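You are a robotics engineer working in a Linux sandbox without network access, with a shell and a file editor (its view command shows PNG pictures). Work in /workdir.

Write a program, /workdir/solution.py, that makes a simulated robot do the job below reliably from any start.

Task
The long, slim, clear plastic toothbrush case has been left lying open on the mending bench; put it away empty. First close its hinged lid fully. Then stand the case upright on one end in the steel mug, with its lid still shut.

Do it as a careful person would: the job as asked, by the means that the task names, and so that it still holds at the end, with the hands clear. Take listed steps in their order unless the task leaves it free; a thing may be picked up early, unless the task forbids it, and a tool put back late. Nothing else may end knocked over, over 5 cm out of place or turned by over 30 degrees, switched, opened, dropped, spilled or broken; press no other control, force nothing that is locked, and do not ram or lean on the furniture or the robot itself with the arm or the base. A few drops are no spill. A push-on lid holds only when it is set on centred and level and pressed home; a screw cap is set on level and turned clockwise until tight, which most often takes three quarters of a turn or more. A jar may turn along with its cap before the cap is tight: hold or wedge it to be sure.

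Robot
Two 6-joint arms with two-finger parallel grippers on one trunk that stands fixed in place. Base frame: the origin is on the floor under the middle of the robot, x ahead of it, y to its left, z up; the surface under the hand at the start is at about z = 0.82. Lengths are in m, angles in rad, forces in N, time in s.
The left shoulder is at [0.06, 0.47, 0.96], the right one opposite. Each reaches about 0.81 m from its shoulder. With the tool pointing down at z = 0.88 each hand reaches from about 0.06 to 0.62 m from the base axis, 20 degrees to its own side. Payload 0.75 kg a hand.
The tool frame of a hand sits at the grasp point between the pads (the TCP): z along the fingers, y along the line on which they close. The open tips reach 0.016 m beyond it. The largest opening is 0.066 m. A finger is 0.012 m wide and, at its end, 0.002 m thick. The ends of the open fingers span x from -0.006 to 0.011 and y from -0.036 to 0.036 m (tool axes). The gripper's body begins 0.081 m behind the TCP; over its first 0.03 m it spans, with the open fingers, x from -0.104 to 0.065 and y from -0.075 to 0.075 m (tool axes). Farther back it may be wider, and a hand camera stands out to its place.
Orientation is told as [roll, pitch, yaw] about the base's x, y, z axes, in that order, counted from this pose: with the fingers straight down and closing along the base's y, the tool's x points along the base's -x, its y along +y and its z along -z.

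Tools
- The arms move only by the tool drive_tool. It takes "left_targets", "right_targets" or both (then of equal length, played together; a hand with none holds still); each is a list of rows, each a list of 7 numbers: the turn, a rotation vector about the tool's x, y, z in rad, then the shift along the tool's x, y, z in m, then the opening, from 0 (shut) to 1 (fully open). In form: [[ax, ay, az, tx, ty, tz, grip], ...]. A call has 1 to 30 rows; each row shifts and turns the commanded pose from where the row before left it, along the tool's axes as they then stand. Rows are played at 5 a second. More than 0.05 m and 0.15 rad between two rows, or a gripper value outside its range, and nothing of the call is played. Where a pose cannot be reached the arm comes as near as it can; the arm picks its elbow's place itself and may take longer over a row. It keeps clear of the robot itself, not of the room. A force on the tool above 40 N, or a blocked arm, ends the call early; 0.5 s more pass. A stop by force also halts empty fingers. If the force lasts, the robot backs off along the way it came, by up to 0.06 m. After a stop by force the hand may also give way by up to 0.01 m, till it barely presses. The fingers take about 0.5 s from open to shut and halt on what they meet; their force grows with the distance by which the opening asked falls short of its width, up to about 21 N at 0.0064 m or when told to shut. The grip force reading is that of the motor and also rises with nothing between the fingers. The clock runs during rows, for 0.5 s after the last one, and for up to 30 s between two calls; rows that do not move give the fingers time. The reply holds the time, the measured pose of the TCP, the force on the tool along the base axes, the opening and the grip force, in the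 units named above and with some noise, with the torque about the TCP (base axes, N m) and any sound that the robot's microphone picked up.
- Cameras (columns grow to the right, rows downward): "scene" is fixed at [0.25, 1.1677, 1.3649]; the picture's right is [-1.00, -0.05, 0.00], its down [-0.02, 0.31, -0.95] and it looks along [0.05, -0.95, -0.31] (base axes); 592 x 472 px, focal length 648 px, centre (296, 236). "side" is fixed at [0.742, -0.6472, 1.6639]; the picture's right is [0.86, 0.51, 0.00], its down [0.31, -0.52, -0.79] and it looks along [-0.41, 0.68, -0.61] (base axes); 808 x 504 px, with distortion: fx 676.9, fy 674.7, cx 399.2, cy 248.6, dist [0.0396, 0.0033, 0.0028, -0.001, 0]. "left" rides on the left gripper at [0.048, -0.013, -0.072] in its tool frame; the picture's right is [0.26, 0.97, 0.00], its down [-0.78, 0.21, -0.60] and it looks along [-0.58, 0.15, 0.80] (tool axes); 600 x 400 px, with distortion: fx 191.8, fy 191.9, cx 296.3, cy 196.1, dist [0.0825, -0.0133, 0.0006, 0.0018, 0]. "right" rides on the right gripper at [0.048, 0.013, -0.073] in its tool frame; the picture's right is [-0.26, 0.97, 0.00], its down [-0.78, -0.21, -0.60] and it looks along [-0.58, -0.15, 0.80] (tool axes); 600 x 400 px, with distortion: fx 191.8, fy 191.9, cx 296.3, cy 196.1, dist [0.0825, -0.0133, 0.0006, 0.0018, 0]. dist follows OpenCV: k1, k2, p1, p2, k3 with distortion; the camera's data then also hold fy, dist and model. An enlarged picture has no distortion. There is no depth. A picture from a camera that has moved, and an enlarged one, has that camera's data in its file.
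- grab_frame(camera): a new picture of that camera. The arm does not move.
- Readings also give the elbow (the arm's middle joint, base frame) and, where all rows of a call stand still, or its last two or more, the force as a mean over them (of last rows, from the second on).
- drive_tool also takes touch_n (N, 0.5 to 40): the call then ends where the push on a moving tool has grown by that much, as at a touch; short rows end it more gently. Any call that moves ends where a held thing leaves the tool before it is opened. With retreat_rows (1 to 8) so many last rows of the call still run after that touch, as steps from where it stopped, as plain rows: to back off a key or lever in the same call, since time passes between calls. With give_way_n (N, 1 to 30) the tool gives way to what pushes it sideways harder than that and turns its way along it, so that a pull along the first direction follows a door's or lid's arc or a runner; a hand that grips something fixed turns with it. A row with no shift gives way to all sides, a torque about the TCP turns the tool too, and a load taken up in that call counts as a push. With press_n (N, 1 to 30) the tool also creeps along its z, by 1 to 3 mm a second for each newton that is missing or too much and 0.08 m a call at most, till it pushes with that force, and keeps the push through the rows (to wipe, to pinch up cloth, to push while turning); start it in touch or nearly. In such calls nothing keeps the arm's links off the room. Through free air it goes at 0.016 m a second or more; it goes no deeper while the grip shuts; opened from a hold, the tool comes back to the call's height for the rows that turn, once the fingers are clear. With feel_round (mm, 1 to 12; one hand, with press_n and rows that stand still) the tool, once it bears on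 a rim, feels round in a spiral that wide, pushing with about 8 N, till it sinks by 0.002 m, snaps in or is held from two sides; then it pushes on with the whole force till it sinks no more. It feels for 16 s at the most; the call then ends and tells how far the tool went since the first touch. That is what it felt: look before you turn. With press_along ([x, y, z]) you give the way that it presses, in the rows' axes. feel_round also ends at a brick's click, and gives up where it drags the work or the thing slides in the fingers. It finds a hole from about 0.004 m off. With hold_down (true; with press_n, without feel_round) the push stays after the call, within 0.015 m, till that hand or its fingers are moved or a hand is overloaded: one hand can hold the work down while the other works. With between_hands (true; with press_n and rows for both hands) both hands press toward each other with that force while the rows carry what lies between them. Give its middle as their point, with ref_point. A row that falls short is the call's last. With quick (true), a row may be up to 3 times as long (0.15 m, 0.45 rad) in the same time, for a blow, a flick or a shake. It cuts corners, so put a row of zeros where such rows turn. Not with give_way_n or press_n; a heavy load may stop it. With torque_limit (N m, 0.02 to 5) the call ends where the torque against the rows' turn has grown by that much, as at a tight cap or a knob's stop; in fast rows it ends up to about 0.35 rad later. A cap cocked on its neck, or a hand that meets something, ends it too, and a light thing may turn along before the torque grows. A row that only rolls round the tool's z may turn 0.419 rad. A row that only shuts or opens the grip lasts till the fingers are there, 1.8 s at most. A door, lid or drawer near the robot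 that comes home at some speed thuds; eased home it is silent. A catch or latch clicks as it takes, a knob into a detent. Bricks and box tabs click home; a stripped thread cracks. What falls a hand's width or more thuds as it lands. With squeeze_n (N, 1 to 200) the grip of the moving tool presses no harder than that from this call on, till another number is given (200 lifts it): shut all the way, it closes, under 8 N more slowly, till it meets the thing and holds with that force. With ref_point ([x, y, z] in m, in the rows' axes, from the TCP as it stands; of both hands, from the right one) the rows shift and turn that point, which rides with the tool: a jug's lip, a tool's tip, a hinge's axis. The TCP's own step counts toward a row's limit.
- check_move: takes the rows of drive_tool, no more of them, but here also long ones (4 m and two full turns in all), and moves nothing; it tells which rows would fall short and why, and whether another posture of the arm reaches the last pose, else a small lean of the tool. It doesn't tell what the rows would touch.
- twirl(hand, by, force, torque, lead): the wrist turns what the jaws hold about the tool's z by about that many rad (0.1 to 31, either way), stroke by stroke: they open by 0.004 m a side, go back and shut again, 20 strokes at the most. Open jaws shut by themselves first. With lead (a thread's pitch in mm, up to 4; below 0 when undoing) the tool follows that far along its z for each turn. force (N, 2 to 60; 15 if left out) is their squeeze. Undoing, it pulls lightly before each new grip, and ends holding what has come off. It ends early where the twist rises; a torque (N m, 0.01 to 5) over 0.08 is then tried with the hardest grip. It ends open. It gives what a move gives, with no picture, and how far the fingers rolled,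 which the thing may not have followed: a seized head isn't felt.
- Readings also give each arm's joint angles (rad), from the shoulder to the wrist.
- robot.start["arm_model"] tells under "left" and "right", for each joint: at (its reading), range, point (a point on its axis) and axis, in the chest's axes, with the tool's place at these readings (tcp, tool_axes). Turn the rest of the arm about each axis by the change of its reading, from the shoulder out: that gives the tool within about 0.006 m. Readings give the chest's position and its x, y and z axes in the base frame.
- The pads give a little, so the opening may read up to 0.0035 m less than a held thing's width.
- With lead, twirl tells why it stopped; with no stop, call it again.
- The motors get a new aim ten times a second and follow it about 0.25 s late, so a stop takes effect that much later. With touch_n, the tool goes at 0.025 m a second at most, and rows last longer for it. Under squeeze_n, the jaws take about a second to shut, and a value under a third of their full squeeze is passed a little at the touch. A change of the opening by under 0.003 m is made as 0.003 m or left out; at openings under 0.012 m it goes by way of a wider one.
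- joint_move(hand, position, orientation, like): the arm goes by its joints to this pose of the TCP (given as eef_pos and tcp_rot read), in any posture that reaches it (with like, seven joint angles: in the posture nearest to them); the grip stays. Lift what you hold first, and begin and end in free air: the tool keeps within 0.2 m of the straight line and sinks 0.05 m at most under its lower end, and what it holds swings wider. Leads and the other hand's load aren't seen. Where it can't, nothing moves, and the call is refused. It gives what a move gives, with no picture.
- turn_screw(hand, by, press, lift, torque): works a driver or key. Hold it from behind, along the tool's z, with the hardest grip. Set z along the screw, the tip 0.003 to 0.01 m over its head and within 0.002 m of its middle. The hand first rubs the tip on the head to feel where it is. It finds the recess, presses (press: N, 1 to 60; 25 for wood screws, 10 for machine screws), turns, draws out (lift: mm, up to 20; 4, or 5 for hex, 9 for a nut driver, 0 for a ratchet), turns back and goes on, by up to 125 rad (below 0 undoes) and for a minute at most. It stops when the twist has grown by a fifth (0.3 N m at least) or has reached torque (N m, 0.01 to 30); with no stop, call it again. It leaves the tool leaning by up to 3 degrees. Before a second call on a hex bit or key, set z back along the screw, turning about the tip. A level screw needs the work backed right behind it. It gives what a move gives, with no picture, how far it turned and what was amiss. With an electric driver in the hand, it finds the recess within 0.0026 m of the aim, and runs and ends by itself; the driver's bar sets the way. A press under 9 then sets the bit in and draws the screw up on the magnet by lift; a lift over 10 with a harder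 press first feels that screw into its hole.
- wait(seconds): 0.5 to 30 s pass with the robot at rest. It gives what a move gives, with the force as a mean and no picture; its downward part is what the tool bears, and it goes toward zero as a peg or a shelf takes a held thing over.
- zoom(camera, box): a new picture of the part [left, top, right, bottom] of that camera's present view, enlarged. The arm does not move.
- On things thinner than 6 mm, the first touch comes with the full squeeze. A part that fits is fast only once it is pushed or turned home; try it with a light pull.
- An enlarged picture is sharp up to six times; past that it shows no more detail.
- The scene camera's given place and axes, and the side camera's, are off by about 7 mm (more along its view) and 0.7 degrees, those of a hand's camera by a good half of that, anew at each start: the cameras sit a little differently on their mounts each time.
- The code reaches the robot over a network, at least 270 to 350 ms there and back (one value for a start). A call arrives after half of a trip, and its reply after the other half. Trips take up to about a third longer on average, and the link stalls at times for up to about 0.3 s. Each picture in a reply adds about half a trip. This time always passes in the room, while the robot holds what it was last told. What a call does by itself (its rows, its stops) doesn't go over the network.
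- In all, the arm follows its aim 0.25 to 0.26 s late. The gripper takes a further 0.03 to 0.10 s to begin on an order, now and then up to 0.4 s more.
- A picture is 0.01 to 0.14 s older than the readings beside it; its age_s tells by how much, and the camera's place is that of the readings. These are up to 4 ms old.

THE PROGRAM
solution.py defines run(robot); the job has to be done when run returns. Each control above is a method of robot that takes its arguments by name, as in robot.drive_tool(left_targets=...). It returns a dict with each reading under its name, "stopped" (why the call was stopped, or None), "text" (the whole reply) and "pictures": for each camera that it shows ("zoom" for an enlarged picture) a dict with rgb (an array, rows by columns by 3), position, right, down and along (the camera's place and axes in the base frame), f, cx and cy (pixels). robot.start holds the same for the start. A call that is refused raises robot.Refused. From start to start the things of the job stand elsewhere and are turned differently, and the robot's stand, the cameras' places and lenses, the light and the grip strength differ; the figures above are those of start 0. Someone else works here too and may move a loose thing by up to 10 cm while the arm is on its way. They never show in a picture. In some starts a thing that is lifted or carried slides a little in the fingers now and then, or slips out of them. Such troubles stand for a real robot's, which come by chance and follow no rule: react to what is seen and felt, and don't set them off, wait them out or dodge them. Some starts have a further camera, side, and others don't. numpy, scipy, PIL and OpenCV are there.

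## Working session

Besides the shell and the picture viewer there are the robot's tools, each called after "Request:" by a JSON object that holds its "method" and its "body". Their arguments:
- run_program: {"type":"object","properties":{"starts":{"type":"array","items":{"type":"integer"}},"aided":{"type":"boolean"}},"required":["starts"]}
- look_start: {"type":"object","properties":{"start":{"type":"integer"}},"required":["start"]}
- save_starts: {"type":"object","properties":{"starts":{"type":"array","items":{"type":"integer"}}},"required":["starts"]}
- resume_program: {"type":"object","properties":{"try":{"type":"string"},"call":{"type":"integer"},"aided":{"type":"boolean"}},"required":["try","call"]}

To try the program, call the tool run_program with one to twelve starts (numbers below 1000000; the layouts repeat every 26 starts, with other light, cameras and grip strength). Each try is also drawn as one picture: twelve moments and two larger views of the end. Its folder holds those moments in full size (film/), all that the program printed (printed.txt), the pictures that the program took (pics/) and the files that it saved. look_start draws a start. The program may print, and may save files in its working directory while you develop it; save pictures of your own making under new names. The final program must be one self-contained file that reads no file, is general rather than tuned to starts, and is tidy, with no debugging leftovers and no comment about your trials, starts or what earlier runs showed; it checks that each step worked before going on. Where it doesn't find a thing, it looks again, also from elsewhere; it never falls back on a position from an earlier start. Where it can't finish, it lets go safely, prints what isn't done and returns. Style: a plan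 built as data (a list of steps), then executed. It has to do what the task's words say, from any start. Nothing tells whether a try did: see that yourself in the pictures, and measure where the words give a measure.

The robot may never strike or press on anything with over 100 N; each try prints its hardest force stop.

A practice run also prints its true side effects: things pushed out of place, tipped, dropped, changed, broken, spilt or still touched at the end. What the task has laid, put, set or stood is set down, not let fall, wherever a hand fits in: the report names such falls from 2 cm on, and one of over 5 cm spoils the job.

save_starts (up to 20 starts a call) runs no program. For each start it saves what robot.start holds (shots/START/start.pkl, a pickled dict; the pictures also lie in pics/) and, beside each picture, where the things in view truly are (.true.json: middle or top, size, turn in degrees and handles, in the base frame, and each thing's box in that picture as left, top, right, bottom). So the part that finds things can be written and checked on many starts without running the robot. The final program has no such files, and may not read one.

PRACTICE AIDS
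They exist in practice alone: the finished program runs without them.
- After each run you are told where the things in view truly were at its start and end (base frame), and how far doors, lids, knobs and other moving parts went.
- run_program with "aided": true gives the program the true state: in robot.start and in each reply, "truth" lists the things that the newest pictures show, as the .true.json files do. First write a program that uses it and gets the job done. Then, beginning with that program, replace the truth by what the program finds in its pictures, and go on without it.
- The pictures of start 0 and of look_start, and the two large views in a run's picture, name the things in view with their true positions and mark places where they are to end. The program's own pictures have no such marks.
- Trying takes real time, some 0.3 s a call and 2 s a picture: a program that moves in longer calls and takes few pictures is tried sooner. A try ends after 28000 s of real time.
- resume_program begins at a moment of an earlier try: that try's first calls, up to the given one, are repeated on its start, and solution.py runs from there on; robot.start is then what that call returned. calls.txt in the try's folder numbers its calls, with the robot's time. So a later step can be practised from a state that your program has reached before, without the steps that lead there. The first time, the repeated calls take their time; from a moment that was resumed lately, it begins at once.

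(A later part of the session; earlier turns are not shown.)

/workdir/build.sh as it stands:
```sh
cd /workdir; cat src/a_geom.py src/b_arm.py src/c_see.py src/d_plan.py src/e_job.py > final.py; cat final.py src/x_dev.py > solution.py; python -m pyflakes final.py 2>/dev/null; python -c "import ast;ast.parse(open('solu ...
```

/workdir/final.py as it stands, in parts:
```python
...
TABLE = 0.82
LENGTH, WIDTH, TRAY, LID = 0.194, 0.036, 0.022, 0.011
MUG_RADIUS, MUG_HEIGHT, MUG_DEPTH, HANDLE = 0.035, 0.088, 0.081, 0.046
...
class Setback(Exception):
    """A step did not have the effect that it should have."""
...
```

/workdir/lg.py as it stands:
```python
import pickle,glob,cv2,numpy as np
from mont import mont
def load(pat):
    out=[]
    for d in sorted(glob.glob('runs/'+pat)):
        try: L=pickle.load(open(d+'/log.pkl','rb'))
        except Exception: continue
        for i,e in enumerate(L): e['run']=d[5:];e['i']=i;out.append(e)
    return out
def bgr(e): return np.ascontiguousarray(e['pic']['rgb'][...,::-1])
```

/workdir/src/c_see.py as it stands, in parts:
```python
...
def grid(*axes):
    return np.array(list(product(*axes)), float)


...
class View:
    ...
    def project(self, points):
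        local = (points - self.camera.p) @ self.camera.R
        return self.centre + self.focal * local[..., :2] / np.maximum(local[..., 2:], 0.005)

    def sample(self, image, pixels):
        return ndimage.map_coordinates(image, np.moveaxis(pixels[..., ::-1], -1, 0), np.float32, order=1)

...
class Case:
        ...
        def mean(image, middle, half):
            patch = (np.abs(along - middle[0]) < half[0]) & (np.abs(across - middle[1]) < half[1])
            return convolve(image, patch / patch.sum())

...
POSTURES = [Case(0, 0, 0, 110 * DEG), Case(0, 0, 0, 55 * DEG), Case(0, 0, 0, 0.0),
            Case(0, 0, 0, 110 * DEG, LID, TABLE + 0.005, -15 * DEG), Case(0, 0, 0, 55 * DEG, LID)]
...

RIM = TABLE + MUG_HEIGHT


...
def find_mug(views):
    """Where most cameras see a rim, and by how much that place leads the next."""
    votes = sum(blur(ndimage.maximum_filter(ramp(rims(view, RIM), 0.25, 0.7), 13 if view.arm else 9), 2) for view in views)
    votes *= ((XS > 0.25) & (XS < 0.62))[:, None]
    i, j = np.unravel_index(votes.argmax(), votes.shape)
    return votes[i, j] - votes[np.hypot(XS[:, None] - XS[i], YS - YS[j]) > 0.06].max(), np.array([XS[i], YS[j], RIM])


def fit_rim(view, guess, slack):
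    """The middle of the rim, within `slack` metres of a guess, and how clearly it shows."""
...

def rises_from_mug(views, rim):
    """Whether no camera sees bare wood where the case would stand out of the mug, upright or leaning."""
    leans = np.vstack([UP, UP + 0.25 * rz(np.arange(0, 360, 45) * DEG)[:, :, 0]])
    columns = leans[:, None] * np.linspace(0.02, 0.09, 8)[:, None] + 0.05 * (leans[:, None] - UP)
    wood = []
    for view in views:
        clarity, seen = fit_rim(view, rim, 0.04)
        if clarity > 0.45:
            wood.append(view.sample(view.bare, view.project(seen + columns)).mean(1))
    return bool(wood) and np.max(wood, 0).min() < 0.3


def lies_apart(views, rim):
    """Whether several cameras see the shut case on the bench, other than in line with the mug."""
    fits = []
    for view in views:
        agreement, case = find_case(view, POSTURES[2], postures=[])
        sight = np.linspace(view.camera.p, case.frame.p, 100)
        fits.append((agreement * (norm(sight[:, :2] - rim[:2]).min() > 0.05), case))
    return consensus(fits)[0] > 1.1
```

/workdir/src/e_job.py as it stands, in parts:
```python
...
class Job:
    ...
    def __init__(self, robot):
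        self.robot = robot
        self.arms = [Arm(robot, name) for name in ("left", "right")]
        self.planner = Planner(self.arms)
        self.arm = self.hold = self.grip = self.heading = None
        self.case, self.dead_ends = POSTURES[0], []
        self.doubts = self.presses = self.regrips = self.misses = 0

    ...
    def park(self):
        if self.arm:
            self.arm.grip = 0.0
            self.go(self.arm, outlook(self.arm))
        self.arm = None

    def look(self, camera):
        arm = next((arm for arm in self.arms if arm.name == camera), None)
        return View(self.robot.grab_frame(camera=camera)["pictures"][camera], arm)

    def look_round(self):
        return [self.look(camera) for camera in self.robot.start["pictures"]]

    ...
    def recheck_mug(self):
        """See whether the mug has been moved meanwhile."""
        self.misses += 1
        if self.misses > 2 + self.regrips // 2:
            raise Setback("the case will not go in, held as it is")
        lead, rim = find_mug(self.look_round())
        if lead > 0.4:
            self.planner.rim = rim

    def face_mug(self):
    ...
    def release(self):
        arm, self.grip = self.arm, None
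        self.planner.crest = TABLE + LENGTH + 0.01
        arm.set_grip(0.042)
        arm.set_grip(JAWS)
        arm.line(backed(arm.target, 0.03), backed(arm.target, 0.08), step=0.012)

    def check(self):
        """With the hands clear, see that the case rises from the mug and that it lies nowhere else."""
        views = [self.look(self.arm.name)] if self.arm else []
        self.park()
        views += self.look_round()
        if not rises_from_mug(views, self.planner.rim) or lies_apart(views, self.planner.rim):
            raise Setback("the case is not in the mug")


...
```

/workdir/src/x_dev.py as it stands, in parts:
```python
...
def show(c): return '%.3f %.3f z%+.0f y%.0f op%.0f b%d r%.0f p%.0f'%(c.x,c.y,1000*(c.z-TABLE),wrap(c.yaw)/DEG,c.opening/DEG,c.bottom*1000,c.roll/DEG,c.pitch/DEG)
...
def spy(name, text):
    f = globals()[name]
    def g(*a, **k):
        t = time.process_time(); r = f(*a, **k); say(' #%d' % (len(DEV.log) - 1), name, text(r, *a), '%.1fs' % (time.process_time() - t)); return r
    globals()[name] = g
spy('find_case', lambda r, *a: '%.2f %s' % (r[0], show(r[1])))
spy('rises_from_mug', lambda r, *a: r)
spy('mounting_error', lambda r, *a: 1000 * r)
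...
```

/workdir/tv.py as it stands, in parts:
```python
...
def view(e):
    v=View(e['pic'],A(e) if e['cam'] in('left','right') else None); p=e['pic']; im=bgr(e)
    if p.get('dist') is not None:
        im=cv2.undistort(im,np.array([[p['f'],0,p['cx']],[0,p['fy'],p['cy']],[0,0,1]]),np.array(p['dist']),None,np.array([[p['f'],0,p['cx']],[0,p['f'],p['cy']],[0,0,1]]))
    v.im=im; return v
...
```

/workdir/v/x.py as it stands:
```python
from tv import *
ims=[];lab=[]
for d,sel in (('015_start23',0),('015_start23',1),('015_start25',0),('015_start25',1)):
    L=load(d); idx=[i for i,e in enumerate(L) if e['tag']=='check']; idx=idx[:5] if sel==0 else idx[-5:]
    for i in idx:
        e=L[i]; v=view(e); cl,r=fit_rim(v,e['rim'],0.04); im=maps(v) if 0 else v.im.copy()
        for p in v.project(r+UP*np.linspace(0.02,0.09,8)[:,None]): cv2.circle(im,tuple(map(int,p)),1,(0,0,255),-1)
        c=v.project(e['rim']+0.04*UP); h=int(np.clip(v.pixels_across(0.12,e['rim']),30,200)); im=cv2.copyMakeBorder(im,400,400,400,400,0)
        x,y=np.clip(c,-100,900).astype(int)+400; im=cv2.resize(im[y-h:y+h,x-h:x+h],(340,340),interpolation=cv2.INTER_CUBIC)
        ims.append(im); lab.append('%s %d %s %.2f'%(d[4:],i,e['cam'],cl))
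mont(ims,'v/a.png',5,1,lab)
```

View /workdir/v/a.png

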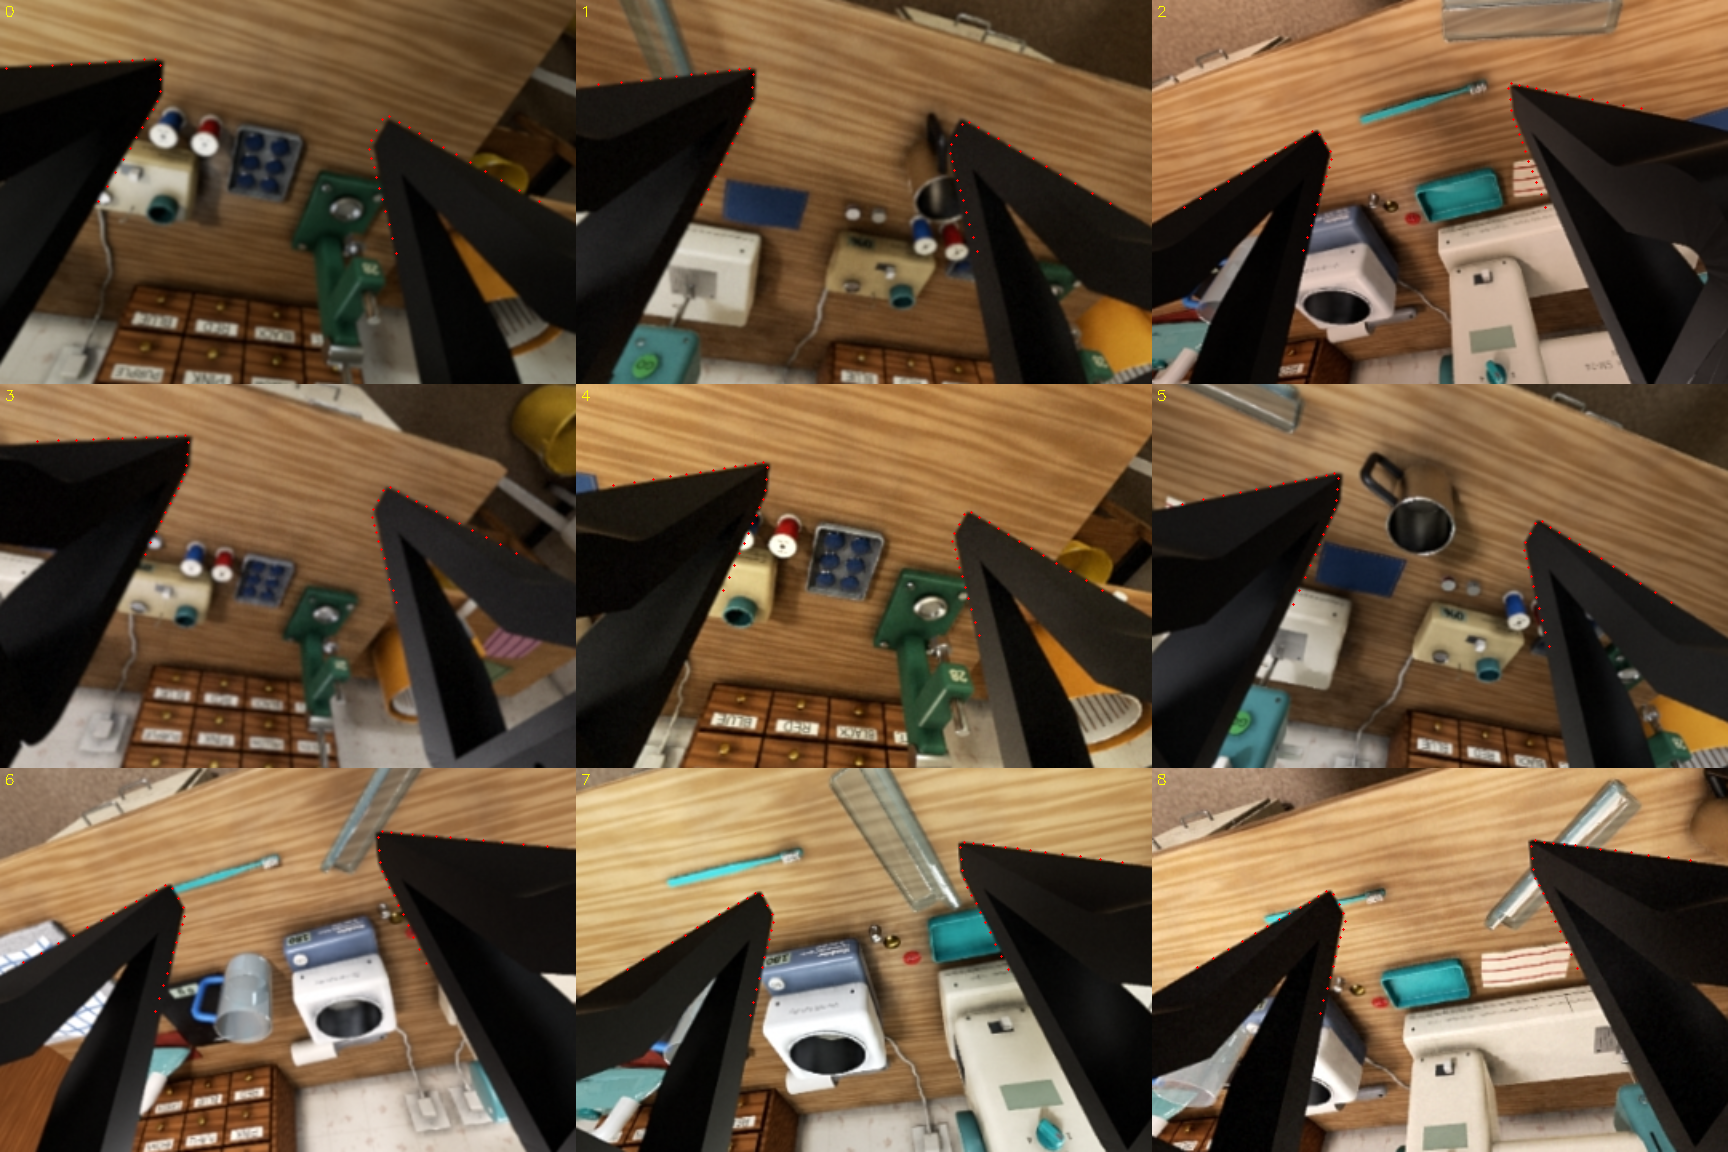

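```bash
cd /workdir; cp v/x.py t13.py; python t13.py && echo ok
```

```text
ok
```

View /workdir/v/a.png

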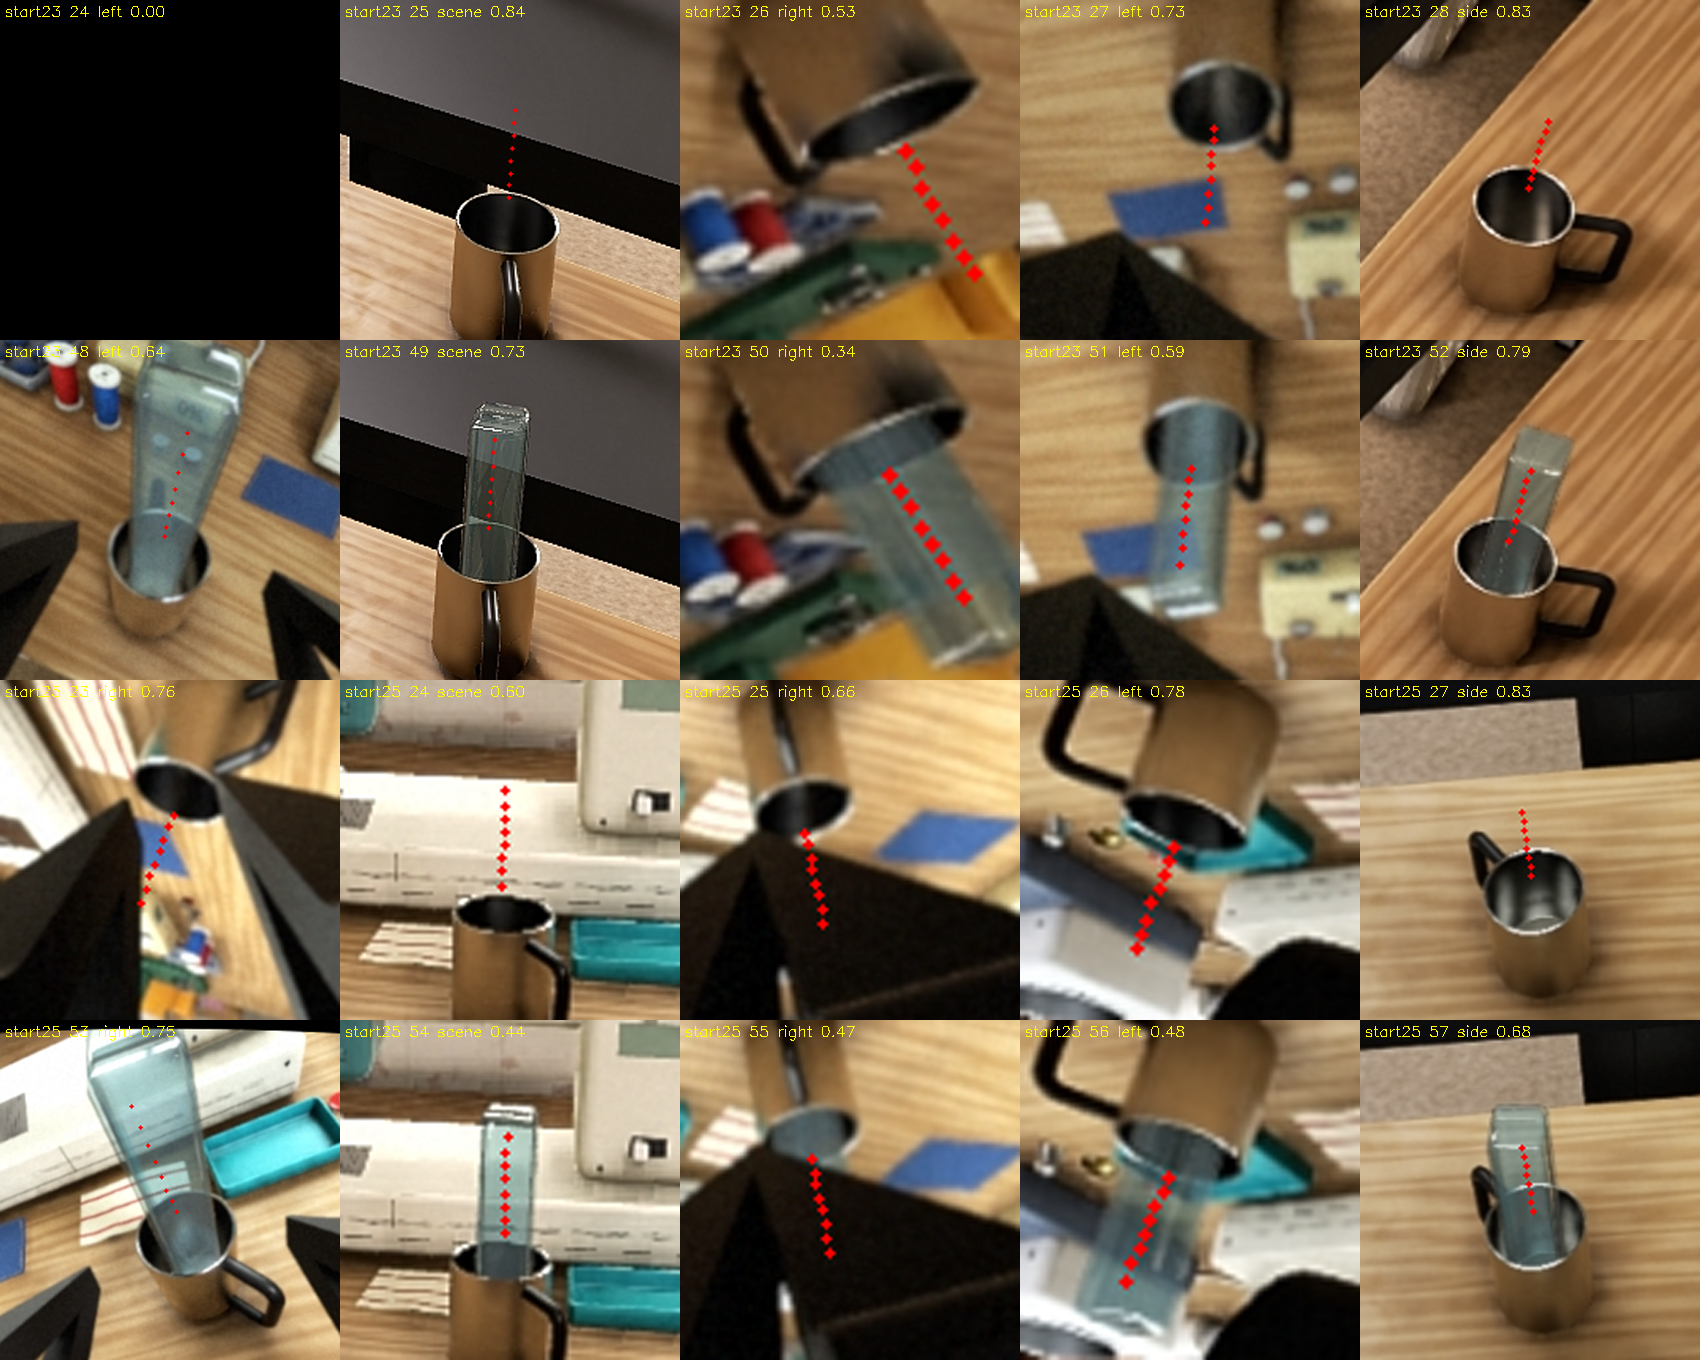

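```bash
cd /workdir; cat > t14.py <<'E'
from tv import *
for d in sorted(glob.glob('runs/01[2345]*')):
    L=load(d[5:]); ch=[e for e in L if e['tag']=='check']; 
    if not ch: continue
    last=[e for e in ch if e['i']>=len(L)-5]; empt=[e for e in L if e['tag']=='recheck'][:4]
    out=d[5:].ljust(12)
    for G in (empt,last):
        for e in G:
            v=view(e); cl,r=fit_rim(v,e['rim'],0.04)
            px=v.project(r+grid(np.linspace(-.012,.012,5),np.linspace(-.012,.012,5),[0]))
            R,Gn,B=(v.sample(c,px) for c in v.logs); seen=v.sample(v.seen,px).mean()
            out+=(' %s%3d' %(e['cam'][:2],np.median(np.exp(Gn)+np.exp(B)-2*np.exp(R))/2)+'/%3d'%(100*np.median((Gn+B)/2-R))) if cl>0.45 and seen>.9 else '     -    '
        out+=' |'
    print(out,last[-1]['T']['toothbrush travel case']['centre'][2])
E
python t14.py
```

```text
012_start0   | le  9/  7 sc  6/ 10     -     le 11/ 12 si  1/  0 | 0.921
012_start12  | le  8/ 12 sc  4/  7     -     le 16/ 21 si  6/  8 | 0.921
012_start2   | ri 14/ 13 sc  3/  2     -     le  7/ 11 si  0/ -1 | 0.921
012_start9   | ri  9/ 11 sc 12/ 15     -         -     si 15/ 22 | 0.921
013_start10      -         -     le -3/-18 si -1/ -6 | ri 15/ 19 sc 11/ 13 ri 16/ 23 le  5/ 11 si  4/  5 | 0.921
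013_start4   sc 10/ 14 ri-10/-13     -     si -5/-13 | le 19/ 22 sc 30/ 32     -     le 17/ 23 si 15/ 11 | 0.921
013_start5   sc  0/ -4     -         -     si -7/-14 | le 17/ 16 sc  0/  0     -     le 17/ 19 si  5/  7 | 0.921
013_start6   sc  0/  0     -         -     si -4/ -8 | le  3/  3 sc 17/ 18     -     le  8/ 14 si 13/ 15 | 0.921
013_start7   sc -1/ -4     -         -     si -5/ -9 | le  7/  8 sc  6/  6     -     le 20/ 18 si  5/  7 | 0.921
013_start8   sc  0/ -1     -     le -4/-12 si -6/-12 | ri  8/  9 sc  2/  3     -     le  6/  9 si  0/  1 | 0.921
014_start1   sc  0/ -1 ri -2/ -5     -     si-17/-18 | le 14/ 19 sc  5/  6     -     le 14/ 20 si  0/  0 | 0.921
014_start14  sc -1/ -1     -     le -6/-10 si-14/-15 | ri 19/ 17 sc 19/ 18 ri 20/ 18 le  7/ 11 si  1/  1 | 0.921
014_start15  sc  0/ -1     -         -     si-11/-13 | le  0/  0 sc 13/ 13     -     le  5/  5 si -1/ -1 | 0.921
014_start16  sc  0/ -2     -         -     si-17/-23 | le  5/  8     -         -         -     si -3/ -3 | 0.921
014_start3   sc  0/ -2     -         -     si-14/-24 | le  6/  6 sc  0/  1     -         -     si  1/  2 | 0.921
014_start4   sc 10/ 14 ri-10/-14     -     si -5/-11 | le 20/ 22 sc 35/ 32     -     le 16/ 24 si 23/ 17 | 0.921
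015_start17  sc -1/ -4 ri  0/ -2     -     si  0/  0 | le 12/ 18 sc 23/ 22     -     le 14/ 18 si 18/ 22 | 0.921
015_start18  sc  1/  3     -         -     si -4/-13 | le  9/ 10 sc  7/ 10     -     le 12/ 16 si  3/  3 | 0.921
015_start19  sc  0/  0     -         -     si -7/-13 | le  8/  9     -         -     le  7/ 10 si  0/  0 | 0.921
015_start20  sc -1/ -4     -         -     si -2/ -6 | le  4/  5 sc 11/ 11     -     le 10/ 15 si  8/ 10 | 0.921
015_start21  sc  0/ -1     -     le  0/ -3 si -9/ -9 | ri 13/ 15 sc 11/ 15 ri 14/ 15 le  5/  9 si  9/  8 | 0.921
015_start22  sc -1/ -7     -         -     si-18/-22 | le  7/  5 sc  0/  0     -         -     si  0/  0 | 0.921
015_start23  sc -1/ -6 ri  0/ -1     -     si -9/-26 | le 18/ 17 sc -2/ -3     -     le 17/ 17 si  0/  0 | 0.921
015_start24  sc -1/ -4     -         -     si-17/-17 | le  3/  3 sc  7/  8     -     le 12/ 11 si -3/ -3 | 0.921
015_start25  sc -2/ -6     -     le  0/  0 si -3/ -5 | ri 13/ 14     -     ri 14/ 14 le  9/ 13 si 12/ 15 | 0.921
```

```bash
cd /workdir; python - <<'E'
import re
p='src/c_see.py'; s=open(p).read()
a=s.index('def rises_from_mug'); b=s.index('def lies_apart')
s=s[:a]+'''def mouth_tint(view, rim):
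    """How blue-green the mug's mouth looks, as it does with the case in it. Not a number if the rim does not show."""
    clarity, rim = fit_rim(view, rim, 0.04)
    pixels = view.project(rim + grid(*[np.linspace(-0.012, 0.012, 5)] * 2, [0]))
    red, green, blue = (np.exp(view.sample(channel, pixels)) for channel in view.logs)
    return np.median((green + blue) / 2 - red) if clarity > 0.42 and view.sample(view.seen, pixels).all() else np.nan


'''+s[b:]
open(p,'w').write(s)
p='src/e_job.py'; s=open(p).read()
s=s.replace('''        lead, rim = find_mug(self.look_round())
        if lead > 0.4:
            self.planner.rim = rim
''','''        views = self.look_round()
        lead, rim = find_mug(views)
        if lead > 0.4:
            self.planner.rim = rim
        self.empty_mouth = np.nan_to_num([mouth_tint(view, self.planner.rim) for view in views])
''')
s=s.replace('''        arm, self.grip = self.arm, None
        self.planner.crest''','''        arm, self.grip, self.released = self.arm, None, True
        self.planner.crest''')
s=s.replace('''        """With the hands clear, see that the case rises from the mug and that it lies nowhere else."""
        views = [self.look(self.arm.name)] if self.arm else []
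        self.park()
        views += self.look_round()
        if not rises_from_mug(views, self.planner.rim) or lies_apart(views, self.planner.rim):
            raise Setback("the case is not in the mug")
''','''        """With the hands clear, see that the case shows in the mug's mouth and that it lies nowhere else."""
        near = [self.look(self.arm.name)] if self.arm else []
        self.planner.crest = STANDING
        self.park()
        views = self.look_round() + near
        change = np.array([mouth_tint(view, self.planner.rim) for view in views]) - np.pad(self.empty_mouth, (0, len(near)))
        needed, self.released = 1 if self.released else 5, False
        if not (change > needed).any() or lies_apart(views, self.planner.rim):
            raise Setback("the case is not in the mug")
''')
s=s.replace("self.planner.crest = TABLE + LENGTH + 0.01","self.planner.crest = STANDING")
s=s.replace('''        self.arm = self.hold = self.grip = self.heading = None
        self.case, self.dead_ends = POSTURES[0], []
''','''        self.arm = self.grip = self.heading = self.empty_mouth = None
        self.case, self.dead_ends, self.released = POSTURES[0], [], False
''')
open(p,'w').write(s)
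p='src/c_see.py'; s=open(p).read()
s=s.replace("RIM = TABLE + MUG_HEIGHT\n","RIM, STANDING = TABLE + MUG_HEIGHT, TABLE + LENGTH + 0.01\n")
open(p,'w').write(s)
p='src/x_dev.py'; s=open(p).read()
s=s.replace("spy('rises_from_mug', lambda r, *a: r)","spy('mouth_tint', lambda r, *a: '%.0f' % r)")
open(p,'w').write(s)
E
grep -n "self.hold\b\|crest" src/*.py; sh build.sh; cat > t14.py <<'E'
from tv import *
for d in ('015_start23','015_start25','013_start1','013_start4','013_start3'):
    L=load(d); print(d,' '.join('%s%s:%.0f'%(e['tag'][0],e['cam'][:2],mouth_tint(view(e),e['rim'])) for e in L if e['tag'] in('check','recheck')))
E
python t14.py
```

```text
src/d_plan.py:114:        self.rim, self.crest = None, RIM
src/d_plan.py:119:        return np.maximum(points[..., 2] - self.crest,
src/e_job.py:182:        self.case, self.planner.crest = case, RIM
src/e_job.py:348:        self.planner.crest = STANDING
src/e_job.py:356:        self.planner.crest = STANDING
015_start23 rsc:-2 rri:-1 rle:nan rsi:-10 cle:nan csc:-2 cri:-1 cle:-4 csi:-10 rsc:-1 rri:-1 rle:nan rsi:-10 cle:18 csc:-2 cri:nan cle:18 csi:0
015_start25 rsc:-2 rri:nan rle:-0 rsi:-3 cri:-2 csc:-2 cri:-2 cle:-0 csi:-3 rsc:-2 rri:nan rle:-0 rsi:-3 cri:14 csc:9 cri:14 cle:9 csi:13
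013_start1 rsc:-0 rri:-2 rle:nan rsi:-18 rsc:-0 rri:-2 rle:-3 rsi:-17 rsc:-0 rri:nan rle:-5 rsi:-15 rsc:-0 rri:-3 rle:nan rsi:-18 rsc:-0 rri:-3 rle:-4 rsi:-16 rsc:-1 rri:-3 rle:-6 rsi:-15 rsc:-0 rri:-2 rle:nan rsi:-17 rsc:-0 rri:nan rle:nan rsi:-18 rsc:-0 rri:-3 rle:-14 rsi:-17 rsc:-1 rri:-3 rle:nan rsi:-18
013_start4 rsc:10 rri:-11 rle:nan rsi:-5 rsc:10 rri:-10 rle:14 rsi:1 rsc:6 rri:-9 rle:-3 rsi:4 rsc:5 rri:-8 rle:nan rsi:-6 cle:20 csc:31 cri:nan cle:18 csi:15
013_start3 
```

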